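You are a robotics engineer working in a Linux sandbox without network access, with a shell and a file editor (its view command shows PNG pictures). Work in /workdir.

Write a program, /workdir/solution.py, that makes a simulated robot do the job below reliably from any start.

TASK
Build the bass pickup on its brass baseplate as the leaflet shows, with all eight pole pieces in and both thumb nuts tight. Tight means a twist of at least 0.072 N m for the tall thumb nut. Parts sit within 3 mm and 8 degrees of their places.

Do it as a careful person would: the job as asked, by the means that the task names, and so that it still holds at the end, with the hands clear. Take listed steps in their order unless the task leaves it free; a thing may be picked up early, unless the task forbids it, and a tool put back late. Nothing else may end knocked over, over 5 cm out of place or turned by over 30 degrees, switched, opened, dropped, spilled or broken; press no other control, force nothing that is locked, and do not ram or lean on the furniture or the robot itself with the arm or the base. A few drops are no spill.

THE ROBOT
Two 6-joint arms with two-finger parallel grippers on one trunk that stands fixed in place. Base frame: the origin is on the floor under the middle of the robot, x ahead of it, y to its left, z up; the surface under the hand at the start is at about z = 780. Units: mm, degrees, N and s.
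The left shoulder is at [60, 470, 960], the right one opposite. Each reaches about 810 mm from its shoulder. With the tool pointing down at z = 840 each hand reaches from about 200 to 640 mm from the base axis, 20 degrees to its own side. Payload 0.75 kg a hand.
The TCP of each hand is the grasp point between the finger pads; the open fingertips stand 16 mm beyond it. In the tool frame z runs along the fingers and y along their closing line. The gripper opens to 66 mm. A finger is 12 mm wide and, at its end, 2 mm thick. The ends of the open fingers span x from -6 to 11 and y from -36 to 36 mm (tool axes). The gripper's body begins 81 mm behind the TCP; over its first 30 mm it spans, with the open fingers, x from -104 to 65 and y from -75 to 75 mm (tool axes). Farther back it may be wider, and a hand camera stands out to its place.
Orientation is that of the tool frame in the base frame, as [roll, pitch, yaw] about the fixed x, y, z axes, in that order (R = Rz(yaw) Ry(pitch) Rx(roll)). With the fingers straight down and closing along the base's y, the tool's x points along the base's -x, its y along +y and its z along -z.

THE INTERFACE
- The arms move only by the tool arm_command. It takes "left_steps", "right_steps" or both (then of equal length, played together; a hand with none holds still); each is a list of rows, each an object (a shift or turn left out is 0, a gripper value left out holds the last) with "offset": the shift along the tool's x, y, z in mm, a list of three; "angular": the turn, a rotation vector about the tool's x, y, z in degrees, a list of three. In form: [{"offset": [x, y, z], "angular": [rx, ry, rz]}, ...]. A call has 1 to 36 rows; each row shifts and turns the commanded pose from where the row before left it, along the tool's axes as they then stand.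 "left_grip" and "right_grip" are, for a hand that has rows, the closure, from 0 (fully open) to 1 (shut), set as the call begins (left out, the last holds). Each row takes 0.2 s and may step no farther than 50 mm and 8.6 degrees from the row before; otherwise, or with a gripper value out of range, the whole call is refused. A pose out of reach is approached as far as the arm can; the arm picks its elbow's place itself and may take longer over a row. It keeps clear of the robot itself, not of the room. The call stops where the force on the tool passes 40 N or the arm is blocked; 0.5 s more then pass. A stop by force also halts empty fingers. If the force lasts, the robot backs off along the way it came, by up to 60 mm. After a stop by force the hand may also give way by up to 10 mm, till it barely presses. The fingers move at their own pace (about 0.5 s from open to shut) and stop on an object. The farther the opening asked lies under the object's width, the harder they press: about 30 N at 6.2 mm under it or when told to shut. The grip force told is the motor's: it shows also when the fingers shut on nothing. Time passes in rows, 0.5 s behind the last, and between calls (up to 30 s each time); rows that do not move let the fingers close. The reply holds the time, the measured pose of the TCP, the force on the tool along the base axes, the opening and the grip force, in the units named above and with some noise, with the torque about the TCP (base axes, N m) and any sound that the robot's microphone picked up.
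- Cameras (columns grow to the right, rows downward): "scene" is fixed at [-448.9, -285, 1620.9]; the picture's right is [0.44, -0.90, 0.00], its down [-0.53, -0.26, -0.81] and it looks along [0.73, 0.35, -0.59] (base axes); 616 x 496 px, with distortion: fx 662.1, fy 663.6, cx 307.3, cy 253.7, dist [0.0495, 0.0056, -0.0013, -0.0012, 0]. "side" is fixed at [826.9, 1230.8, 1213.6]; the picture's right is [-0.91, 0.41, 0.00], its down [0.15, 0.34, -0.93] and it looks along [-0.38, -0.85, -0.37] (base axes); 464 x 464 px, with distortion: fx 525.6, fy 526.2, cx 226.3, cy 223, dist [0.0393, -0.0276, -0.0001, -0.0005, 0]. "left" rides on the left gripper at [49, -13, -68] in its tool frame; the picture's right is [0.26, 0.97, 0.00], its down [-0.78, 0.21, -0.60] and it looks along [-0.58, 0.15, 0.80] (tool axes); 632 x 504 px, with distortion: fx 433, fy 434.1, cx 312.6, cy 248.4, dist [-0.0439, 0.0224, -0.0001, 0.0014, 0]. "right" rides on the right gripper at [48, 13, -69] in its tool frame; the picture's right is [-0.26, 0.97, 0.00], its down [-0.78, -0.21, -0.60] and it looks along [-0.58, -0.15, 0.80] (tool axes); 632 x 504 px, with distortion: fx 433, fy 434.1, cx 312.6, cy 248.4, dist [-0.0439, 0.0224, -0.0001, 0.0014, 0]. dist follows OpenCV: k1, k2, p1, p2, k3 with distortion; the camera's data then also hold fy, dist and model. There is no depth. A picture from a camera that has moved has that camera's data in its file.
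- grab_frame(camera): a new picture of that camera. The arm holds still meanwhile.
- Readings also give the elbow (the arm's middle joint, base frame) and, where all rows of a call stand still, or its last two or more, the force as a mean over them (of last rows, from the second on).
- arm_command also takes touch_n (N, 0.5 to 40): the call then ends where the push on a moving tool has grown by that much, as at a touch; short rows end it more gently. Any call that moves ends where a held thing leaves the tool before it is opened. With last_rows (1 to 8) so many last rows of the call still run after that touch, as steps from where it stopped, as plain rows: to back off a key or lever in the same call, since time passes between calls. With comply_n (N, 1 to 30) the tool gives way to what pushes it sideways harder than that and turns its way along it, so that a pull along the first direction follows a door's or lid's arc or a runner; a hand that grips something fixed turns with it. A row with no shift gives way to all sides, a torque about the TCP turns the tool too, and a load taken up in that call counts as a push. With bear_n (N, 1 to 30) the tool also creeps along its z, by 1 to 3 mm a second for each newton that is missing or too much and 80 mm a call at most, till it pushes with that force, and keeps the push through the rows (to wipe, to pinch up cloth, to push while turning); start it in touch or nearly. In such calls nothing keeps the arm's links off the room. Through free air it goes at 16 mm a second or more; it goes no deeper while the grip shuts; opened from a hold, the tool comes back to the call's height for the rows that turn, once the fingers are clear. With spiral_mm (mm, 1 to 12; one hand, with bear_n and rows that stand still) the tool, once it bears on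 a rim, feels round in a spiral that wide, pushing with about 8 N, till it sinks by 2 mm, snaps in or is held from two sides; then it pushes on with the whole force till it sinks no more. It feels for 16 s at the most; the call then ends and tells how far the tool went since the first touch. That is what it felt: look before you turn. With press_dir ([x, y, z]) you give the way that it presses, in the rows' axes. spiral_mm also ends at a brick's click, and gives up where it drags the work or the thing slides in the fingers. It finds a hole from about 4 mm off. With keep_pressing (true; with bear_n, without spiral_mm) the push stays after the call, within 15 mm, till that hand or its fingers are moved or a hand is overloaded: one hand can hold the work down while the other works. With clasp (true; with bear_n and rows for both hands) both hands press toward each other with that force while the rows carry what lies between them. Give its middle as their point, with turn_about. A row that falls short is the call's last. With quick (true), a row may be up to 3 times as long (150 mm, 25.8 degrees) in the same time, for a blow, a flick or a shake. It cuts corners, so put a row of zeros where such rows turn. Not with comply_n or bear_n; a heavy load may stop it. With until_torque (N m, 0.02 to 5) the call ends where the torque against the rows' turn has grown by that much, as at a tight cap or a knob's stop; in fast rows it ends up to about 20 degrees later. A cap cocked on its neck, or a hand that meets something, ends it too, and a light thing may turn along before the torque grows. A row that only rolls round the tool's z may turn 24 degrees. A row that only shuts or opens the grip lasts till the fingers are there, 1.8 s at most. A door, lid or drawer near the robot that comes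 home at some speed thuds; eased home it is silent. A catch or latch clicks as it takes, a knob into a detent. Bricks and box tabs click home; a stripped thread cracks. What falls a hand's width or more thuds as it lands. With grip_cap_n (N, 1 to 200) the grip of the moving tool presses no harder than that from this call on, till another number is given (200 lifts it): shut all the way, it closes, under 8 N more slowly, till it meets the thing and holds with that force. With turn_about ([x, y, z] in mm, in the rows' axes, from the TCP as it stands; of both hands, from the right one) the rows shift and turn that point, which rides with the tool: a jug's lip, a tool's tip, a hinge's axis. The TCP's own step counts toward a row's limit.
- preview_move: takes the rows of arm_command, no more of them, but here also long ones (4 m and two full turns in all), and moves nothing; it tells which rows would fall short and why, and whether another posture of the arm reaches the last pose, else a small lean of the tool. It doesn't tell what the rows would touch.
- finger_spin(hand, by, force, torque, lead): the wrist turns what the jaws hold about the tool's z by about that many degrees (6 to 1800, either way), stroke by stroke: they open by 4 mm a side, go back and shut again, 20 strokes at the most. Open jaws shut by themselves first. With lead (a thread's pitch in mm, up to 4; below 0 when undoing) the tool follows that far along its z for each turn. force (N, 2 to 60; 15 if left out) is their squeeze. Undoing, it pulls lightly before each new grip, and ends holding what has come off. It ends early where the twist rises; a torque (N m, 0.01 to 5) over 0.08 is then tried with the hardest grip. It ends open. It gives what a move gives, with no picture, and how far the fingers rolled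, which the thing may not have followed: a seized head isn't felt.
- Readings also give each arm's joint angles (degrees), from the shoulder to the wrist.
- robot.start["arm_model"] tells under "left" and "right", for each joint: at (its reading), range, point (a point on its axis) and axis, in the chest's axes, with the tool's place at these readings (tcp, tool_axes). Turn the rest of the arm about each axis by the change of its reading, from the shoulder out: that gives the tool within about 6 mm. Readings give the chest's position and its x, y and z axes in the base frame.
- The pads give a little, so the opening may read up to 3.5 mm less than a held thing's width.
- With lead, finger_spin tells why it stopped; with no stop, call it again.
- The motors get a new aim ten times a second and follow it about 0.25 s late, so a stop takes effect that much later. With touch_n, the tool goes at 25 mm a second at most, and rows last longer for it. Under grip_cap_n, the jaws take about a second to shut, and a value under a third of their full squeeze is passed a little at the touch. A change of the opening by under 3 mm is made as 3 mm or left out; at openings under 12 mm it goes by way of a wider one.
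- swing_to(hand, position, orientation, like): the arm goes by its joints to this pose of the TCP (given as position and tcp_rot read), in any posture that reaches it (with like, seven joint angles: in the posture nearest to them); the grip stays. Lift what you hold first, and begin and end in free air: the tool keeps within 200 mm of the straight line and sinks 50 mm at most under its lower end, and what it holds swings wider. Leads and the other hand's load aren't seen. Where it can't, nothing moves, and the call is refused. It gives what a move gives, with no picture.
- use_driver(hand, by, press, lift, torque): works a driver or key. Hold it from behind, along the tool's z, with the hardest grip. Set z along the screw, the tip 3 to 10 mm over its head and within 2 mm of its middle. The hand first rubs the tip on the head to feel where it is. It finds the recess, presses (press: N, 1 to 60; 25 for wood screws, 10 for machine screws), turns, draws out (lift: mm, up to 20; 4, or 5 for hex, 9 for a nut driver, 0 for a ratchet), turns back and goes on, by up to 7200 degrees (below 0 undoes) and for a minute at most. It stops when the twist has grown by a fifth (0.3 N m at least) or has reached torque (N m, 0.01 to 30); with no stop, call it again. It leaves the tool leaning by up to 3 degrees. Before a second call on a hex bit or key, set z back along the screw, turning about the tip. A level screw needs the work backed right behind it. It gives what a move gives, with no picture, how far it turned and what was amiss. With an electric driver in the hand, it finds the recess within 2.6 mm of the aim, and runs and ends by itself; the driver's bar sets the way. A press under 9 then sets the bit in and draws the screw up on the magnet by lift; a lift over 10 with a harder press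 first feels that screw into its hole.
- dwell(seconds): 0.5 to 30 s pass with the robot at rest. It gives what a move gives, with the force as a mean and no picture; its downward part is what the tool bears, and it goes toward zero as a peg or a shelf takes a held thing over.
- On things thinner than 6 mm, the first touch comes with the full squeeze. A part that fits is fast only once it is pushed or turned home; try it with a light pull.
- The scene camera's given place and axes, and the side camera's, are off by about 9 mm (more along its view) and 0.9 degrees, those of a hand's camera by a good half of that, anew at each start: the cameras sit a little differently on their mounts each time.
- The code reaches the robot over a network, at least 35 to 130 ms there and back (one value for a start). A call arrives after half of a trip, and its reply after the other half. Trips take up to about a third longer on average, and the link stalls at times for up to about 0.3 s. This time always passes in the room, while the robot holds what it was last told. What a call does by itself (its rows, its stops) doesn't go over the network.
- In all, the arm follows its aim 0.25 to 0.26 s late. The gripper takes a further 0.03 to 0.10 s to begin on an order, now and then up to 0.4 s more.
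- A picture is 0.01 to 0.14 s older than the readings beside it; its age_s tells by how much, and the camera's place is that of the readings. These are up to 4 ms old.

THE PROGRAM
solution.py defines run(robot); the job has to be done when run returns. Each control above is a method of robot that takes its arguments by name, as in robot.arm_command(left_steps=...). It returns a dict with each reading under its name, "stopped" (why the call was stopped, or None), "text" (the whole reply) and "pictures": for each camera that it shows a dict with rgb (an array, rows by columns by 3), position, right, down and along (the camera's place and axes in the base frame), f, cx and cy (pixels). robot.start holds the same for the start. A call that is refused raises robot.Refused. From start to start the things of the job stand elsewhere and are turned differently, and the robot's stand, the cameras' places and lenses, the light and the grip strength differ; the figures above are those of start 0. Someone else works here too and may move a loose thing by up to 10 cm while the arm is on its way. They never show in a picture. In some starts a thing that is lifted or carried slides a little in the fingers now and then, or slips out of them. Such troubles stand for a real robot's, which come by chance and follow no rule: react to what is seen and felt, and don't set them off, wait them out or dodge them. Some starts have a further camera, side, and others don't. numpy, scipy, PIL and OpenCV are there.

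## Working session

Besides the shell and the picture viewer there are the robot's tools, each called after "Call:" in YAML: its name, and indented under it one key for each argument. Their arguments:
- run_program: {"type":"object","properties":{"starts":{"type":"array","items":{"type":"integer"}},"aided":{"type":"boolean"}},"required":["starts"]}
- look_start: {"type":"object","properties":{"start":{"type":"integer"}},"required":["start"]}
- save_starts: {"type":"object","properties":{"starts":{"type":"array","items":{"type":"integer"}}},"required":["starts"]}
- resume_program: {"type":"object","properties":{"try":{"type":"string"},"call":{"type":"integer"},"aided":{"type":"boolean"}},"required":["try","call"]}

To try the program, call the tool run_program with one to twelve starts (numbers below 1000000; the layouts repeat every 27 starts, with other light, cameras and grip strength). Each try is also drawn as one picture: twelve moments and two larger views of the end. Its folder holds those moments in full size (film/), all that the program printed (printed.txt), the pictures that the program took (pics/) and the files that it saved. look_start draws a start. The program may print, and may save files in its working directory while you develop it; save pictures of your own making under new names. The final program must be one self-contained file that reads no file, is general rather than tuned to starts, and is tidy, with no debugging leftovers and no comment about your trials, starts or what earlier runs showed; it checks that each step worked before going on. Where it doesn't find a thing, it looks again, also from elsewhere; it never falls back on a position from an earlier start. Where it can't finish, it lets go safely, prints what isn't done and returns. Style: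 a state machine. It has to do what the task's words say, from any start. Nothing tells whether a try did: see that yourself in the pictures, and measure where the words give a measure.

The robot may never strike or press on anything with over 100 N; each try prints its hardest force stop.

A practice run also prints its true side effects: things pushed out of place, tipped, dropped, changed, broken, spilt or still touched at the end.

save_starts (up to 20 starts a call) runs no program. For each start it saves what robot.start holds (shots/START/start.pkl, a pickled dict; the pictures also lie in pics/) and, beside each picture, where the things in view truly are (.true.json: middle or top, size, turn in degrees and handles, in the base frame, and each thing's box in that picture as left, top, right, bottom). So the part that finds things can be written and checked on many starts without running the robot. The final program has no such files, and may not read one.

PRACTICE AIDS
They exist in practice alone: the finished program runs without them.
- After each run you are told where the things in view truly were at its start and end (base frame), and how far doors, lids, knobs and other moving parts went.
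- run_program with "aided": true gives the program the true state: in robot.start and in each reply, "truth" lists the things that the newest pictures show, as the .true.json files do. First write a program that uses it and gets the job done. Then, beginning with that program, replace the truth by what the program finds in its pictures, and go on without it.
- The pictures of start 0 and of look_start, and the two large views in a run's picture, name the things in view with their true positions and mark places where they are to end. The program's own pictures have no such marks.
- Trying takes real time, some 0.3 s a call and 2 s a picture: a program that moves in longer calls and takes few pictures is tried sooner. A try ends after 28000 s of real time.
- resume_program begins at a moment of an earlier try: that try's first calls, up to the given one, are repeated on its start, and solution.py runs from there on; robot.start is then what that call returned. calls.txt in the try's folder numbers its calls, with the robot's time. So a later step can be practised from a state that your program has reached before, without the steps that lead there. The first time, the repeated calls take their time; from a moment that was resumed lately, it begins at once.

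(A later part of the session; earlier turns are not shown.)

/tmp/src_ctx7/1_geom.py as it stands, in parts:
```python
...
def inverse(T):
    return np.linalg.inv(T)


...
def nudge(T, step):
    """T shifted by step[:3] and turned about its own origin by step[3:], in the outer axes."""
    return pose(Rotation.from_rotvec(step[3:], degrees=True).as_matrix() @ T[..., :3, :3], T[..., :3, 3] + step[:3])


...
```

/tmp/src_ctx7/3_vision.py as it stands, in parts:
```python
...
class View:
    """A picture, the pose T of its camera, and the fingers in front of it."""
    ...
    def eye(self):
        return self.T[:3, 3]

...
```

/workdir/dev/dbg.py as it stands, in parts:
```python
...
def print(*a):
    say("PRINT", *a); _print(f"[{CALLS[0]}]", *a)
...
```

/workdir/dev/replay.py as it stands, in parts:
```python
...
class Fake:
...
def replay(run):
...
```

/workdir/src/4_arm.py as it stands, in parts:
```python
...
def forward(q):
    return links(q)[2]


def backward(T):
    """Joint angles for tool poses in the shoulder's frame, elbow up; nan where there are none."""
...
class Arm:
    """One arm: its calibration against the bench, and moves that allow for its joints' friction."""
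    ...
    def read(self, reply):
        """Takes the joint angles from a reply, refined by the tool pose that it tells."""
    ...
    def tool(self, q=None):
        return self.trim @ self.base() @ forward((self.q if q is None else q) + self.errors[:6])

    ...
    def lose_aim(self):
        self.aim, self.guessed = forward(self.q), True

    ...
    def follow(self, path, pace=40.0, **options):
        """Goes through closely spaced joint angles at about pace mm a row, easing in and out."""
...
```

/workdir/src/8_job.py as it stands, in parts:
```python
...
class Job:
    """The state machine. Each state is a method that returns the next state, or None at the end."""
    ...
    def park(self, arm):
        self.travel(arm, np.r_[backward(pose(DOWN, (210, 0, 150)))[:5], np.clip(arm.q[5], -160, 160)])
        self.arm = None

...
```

View /workdir/runs/027_start1011/film.png

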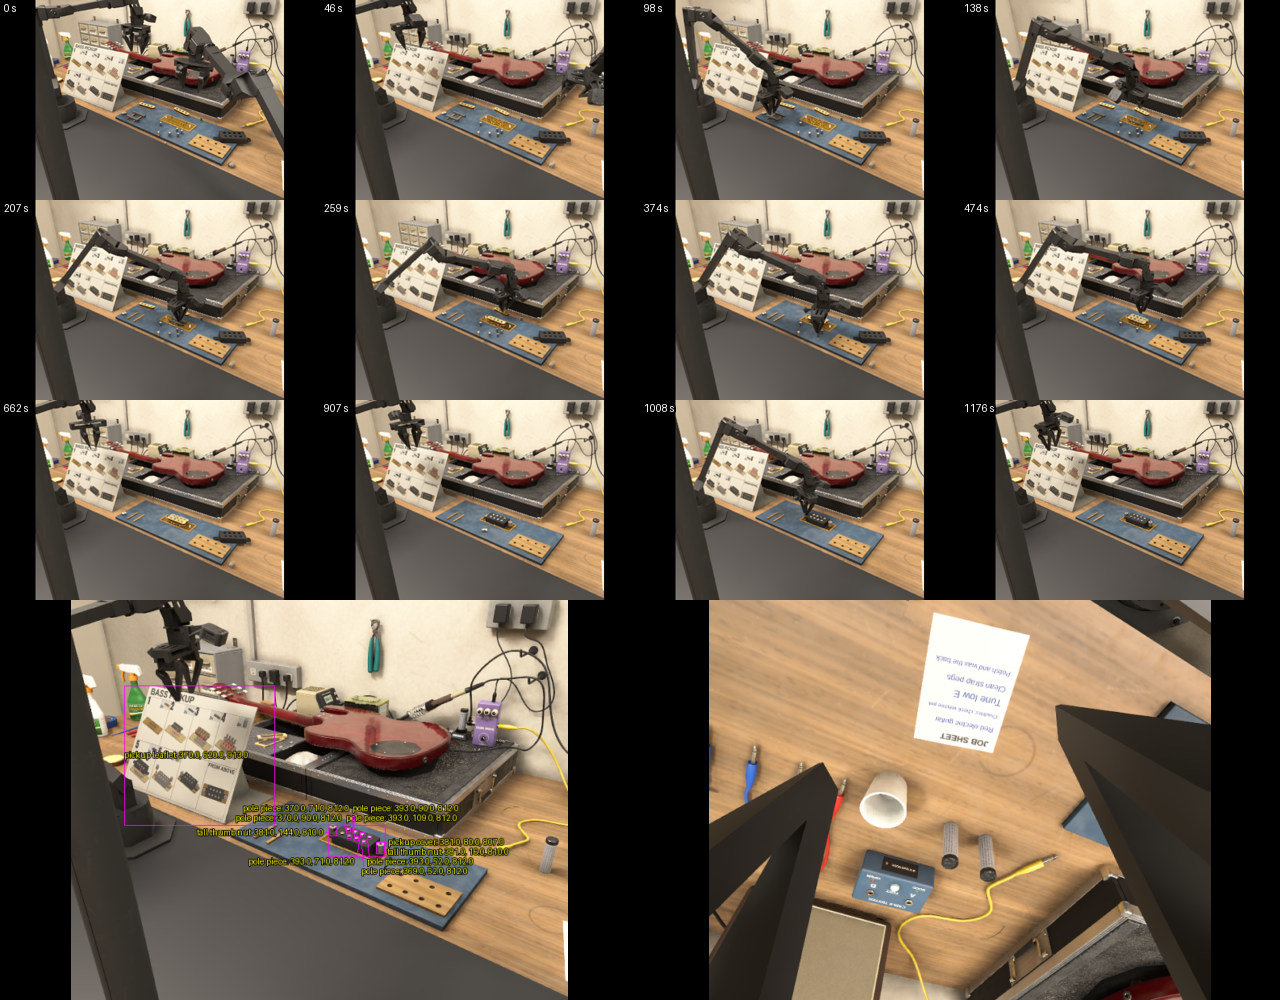

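```bash
cd /workdir && export OMP_NUM_THREADS=1; grep -l "blocked" runs/*/log.txt runs/*/printed.txt; grep -h "blocked" runs/0[12]*/log.txt | cut -c1-200 | head; sed -n 1,21p src/5_room.py; sed -n 63,116p src/5_room.py; cat > dev/p14.py <<'E'
src=open('/workdir/dev/replay.py').read().split("if __name__")[0]; exec(src)
r=Fake(sys.argv[1]); job=Job(r)
for arm in job.arms:
    arm.q=backward(inverse(arm.shoulder)@View(r.start['pictures'][arm.hand]).T@inverse(arm.nominal_mount)); arm.lose_aim(); arm.guessed=False
    print(arm.hand,arm.q,(arm.shoulder@forward(arm.q))[:3,3])
def play(self,steps,gap=None,**o):
    for k,s in enumerate(steps):
        self.aim=self.aim@nudge(np.eye(4),s); print('  ',self.hand,k+1,(self.shoulder@self.aim)[:3,3],backward(self.aim),s)
    self.q=backward(self.aim); return True
Arm.play=play
for arm in job.arms:
    rises = arm.q - np.outer(np.arange(40), np.eye(6)[1]); arm.follow(rises[:2 + np.argmax(arm.tool(rises)[:, 2, 3] > 1100)])
job.park(job.arms[1])
E
python dev/p14.py 027_start1011
```

```text
runs/015_start17/log.txt
runs/015_start17/printed.txt
runs/027_start1011/printed.txt
[465] 606s arm_command {} -> right joints allow a turn about the tool's z of: [230.0, -110.0] | stops so far: 1 | stopped in row 8 (right hand): the arm was blocked (hand on something outside); the co
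[465] 606s PRINT setback in carry: the right arm was stopped: stopped in row 8 (right hand): the arm was blocked (hand on something outside); the commanded pose is now the measured one

# ---------------------------------------------------------------- keeping clear

def box(x0, x1, y0, y1, z0, z1):
    return Hull([(x, y, z) for x in (x0, x1) for y in (y0, y1) for z in (z0, z1)])


def wedge(side, y0, y1):
    return Hull([(x, y, z) for x, z in side for y in (y0, y1)])


# The furniture round the bench: table, flight case, guitar, leaflet and its stand, valves, plug.
FURNITURE = Shape(1.0)
FURNITURE.hulls = [
    box(-180, 700, -900, 900, 700, TABLE_Z), box(127.5, 700, -149, 900, 700, 877.5), box(165, 700, -75, 900, 700, 938),
    wedge([(-142, 780), (-12, 1055), (62, 1055), (-100, 780)], 299, 800), wedge([(-100, 780), (40, 1020), (90, 780)], 360, 800),
    box(125, 180, -400, -345, 700, 872), box(136, 220, -275, -220, 700, 795)]
ZONE = (-168.0, 124.0, -304.0, 298.0)
SAFE = 24.0



def moved(T, cloud):
    return np.concatenate([carry(T, cloud[:, :3]), np.broadcast_to(cloud[:, 3:], T.shape[:-2] + (len(cloud), 1))], -1).reshape(-1, 4)


class Room:
    """The solids that a hand has to keep clear of."""

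    def __init__(self, hulls):
        self.hulls = hulls
        self.low, self.high = np.array([h.low for h in hulls]), np.array([h.high for h in hulls])

    def clearance(self, cloud, enough):
        """The smallest distance between the balls and the solids, up to enough."""
        low, high = cloud[:, :3] - cloud[:, 3:], cloud[:, :3] + cloud[:, 3:]
        for k in np.flatnonzero(((self.low < high.max(0) + enough) & (self.high > low.min(0) - enough)).all(1)):
            near = cloud[low[:, 2] < self.high[k, 2] + enough]
            near = near[(np.abs(near[:, :2] - (self.low[k, :2] + self.high[k, :2]) / 2) - near[:, 3:]
                         < (self.high[k, :2] - self.low[k, :2]) / 2 + enough).all(1)]
            if len(near):
                enough = min(enough, (self.hulls[k].distance(near[:, :3]) - near[:, 3]).min())
        return enough

    def arm_clearance(self, arm, q, cloud, enough):
        """The same for a forearm and for balls that ride on its tool, at one or more postures."""
        elbow, wrist, _ = links(np.atleast_2d(q) + arm.errors[:6])
        forearm = carry(arm.base(), np.linspace(elbow, wrist, 8).reshape(-1, 3))
        return self.clearance(np.vstack([moved(arm.tool(q), cloud), balls(forearm, 48)]), enough)

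    def route(self, arm, goal, cloud, rng):
        """Joint angles from where the arm is to the goal, raised and bent so that the room widens away from both ends."""
        ends = np.array([arm.q, goal])
        first, last = (self.arm_clearance(arm, q, cloud, SAFE) - 3 for q in ends)
        detours = [np.outer([rise, rise], -np.eye(6)[1]) for rise in (0, 2, 4, 7, 11, 16, 22, 30)]
        detours += [rng.normal(-np.eye(6)[1], [0.6, 0.6, 1, 1, 1, 0], (2, 6)) * size for size in np.linspace(4, 25, 80)]
        for widening, detour in itertools.product((0.2, 0.08, 0), detours):
            corners = [arm.q, *np.clip(ends + detour, np.minimum(LOWEST, ends), np.maximum(HIGHEST, ends)), goal]
            path = np.vstack([arm.q] + [np.linspace(a, b, 2 + int(np.abs(b - a).max() / 2))[1:] for a, b in zip(corners, corners[1:])])
            gone = np.r_[0, np.cumsum(np.linalg.norm(np.diff(forward(path)[:, :3, 3], axis=0), axis=1))]
            needed = np.minimum(np.minimum(first + widening * gone, last + widening * (gone[-1] - gone)), SAFE - 3)
            if all(self.arm_clearance(arm, path[k], cloud, needed[k]) >= needed[k] for k in np.argsort(needed)):
                note("route", widening, np.abs(detour).max().round(), round(first), round(last))  #dev
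                return path
        raise Setback(f"the {arm.hand} arm has no free way")


def grid(region, pitch):
    x0, x1, y0, y1 = region
    x, y = np.meshgrid(*[np.linspace(a, b, 1 + int(round((b - a) / pitch))) for a, b in ((x0, x1), (y0, y1))])
    return np.c_[x.ravel(), y.ravel()]


def around(point, reach):
    """The part of the work zone near a point."""
left [-27.76   0.37  82.24  -0.04  98.18 -27.58] [ 375.17  303.95 1098.48]
right [ 57.97  53.18  16.52  -0.12 111.38  57.73] [353.87  -1.01 996.53]
   left 1 [ 373.57  304.81 1106.4 ] [-27.76  -0.67  81.97  -0.03  98.17 -27.58] [ 1.7   0.9  -7.9   0.61 -1.18  0.  ]
   left 2 [ 371.52  305.85 1113.08] [-27.76  -1.65  81.84  -0.04  98.19 -27.58] [ 2.    1.   -6.7   0.51 -0.96  0.  ]
   left 3 [ 369.5   306.92 1118.12] [-27.77  -2.49  81.87  -0.03  98.18 -27.58] [ 1.9   1.   -5.1   0.38 -0.74  0.  ]
   left 4 [ 368.62  307.37 1120.38] [-27.77  -2.86  81.86  -0.04  98.17 -27.58] [ 0.8   0.4  -2.3   0.18 -0.33  0.  ]
   right 1 [ 353.24   -1.98 1016.55] [ 57.97  51.29  16.16  -0.13 111.43  57.73] [  0.8   -1.3  -20.    -1.86  -1.18   0.  ]
   right 2 [ 351.88   -4.12 1038.71] [ 57.97  48.94  16.24  -0.12 111.33  57.73] [  1.1   -1.8  -22.2   -2.    -1.25   0.01]
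   right 3 [ 348.83   -9.06 1072.82] [ 57.97  45.55  15.9   -0.12 111.48  57.73] [  1.9   -3.2  -34.4   -3.04  -1.92   0.01]
   right 4 [ 344.65  -15.79 1106.4 ] [ 57.97  42.02  15.84  -0.13 111.47  57.72] [  1.9   -3.2  -34.3   -3.04  -1.92   0.  ]
   right 5 [ 341.8   -20.29 1124.52] [ 57.97  39.79  16.39  -0.12 111.17  57.73] [  1.    -1.6  -18.8   -1.67  -1.05   0.01]
   right 6 [ 340.49  -22.47 1132.77] [ 57.97  39.01  16.17  -0.12 111.28  57.73] [ 0.3  -0.6  -8.6  -0.76 -0.48 -0.  ]
   right 1 [ 339.34  -27.09 1148.55] [ 57.8   37.31  16.18  -0.12 111.03  57.73] [ -0.9   -1.4  -16.4   -1.62  -1.07   0.16]
   right 2 [ 349.86  -43.75 1157.03] [ 55.83  34.73  19.14  -0.12 110.65  57.72] [-11.9  -14.5  -10.4    0.29  -0.44   1.9 ]
   right 3 [ 368.89  -76.5  1165.01] [ 51.91  30.28  25.35  -0.11 109.89  57.73] [-21.6  -29.8  -12.     1.39  -0.31   3.78]
   right 4 [ 384.19 -111.52 1171.65] [ 47.91  25.82  31.55  -0.1  109.19  57.72] [-20.   -31.4  -10.9    1.39  -0.25   3.87]
   right 5 [ 395.35 -148.22 1176.75] [ 43.86  21.29  37.84  -0.1  108.48  57.73] [-18.2  -32.8   -9.5    1.38  -0.2    3.96]
   right 6 [ 401.79 -186.01 1180.16] [ 39.71  16.63  44.34   0.04 107.73  57.72] [-16.   -34.1   -7.9    1.3   -0.03   4.01]
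   right 7 [ 403.89 -224.56 1181.56] [ 35.49  11.92  50.94   0.06 106.96  57.74] [-14.3  -35.4   -5.9    1.35  -0.06   4.15]
   right 8 [ 401.28 -263.31 1181.07] [ 31.17   7.11  57.64   0.06 106.2   57.73] [-12.4  -36.6   -3.9    1.34   0.     4.25]
   right 9 [ 393.8  -301.26 1178.21] [ 26.78   2.21  64.51   0.07 105.4   57.73] [-10.2  -37.4   -1.3    1.33   0.09   4.35]
   right 10 [ 381.56 -337.91 1173.07] [ 22.29  -2.8   71.52   0.08 104.59  57.73] [ -8.1  -38.1    1.3    1.3    0.16   4.45]
   right 11 [ 364.88 -372.18 1165.37] [ 17.73  -7.87  78.63   0.09 103.78  57.74] [ -5.9  -38.2    4.3    1.28   0.25   4.54]
   right 12 [ 344.05 -403.63 1155.09] [ 13.08 -13.03  85.86   0.1  102.95  57.72] [ -3.8  -38.2    7.4    1.25   0.34   4.62]
   right 13 [ 319.7  -431.37 1142.01] [  8.38 -18.26  93.21   0.12 102.1   57.72] [ -1.7  -37.6   10.8    1.21   0.43   4.7 ]
   right 14 [ 292.5  -454.85 1126.29] [  3.62 -23.55 100.62   0.13 101.24  57.72] [  0.3  -36.6   14.1    1.16   0.52   4.75]
   right 15 [ 276.64 -465.77 1116.48] [  1.   -26.48 104.73   0.13 100.76  57.73] [  0.6  -19.5    9.3    0.62   0.32   2.63]
   right 16 [ 269.28 -470.29 1111.74] [ -0.2  -27.81 106.6    0.13 100.55  57.73] [ 0.3  -8.7   4.6   0.28  0.16  1.2 ]
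```

```bash
cd /workdir && ls && ls runs | tail -5 && cat build.sh && wc -l src/*
```

```text
__pycache__
build.sh
dev
mont.py
pics
resume.py
runs
shots
solution.py
src
start0
tab.py
v
026_start77
027_start1010
027_start1011
027_start1012
027_start1035
#!/bin/bash
# build.sh final | build.sh dev/experiment.py
cd /workdir
if [ "$1" = final ]; then cat src/*.py | grep -v '#dev$' > solution.py; else cat src/*.py dev/dbg.py "$@" > solution.py; fi
python -m py_compile solution.py && wc -l solution.py
    89 src/1_geom.py
   250 src/2_shapes.py
   224 src/3_vision.py
   345 src/4_arm.py
   156 src/5_room.py
   442 src/6_parts.py
   209 src/7_plan.py
   501 src/8_job.py
  2216 total
```

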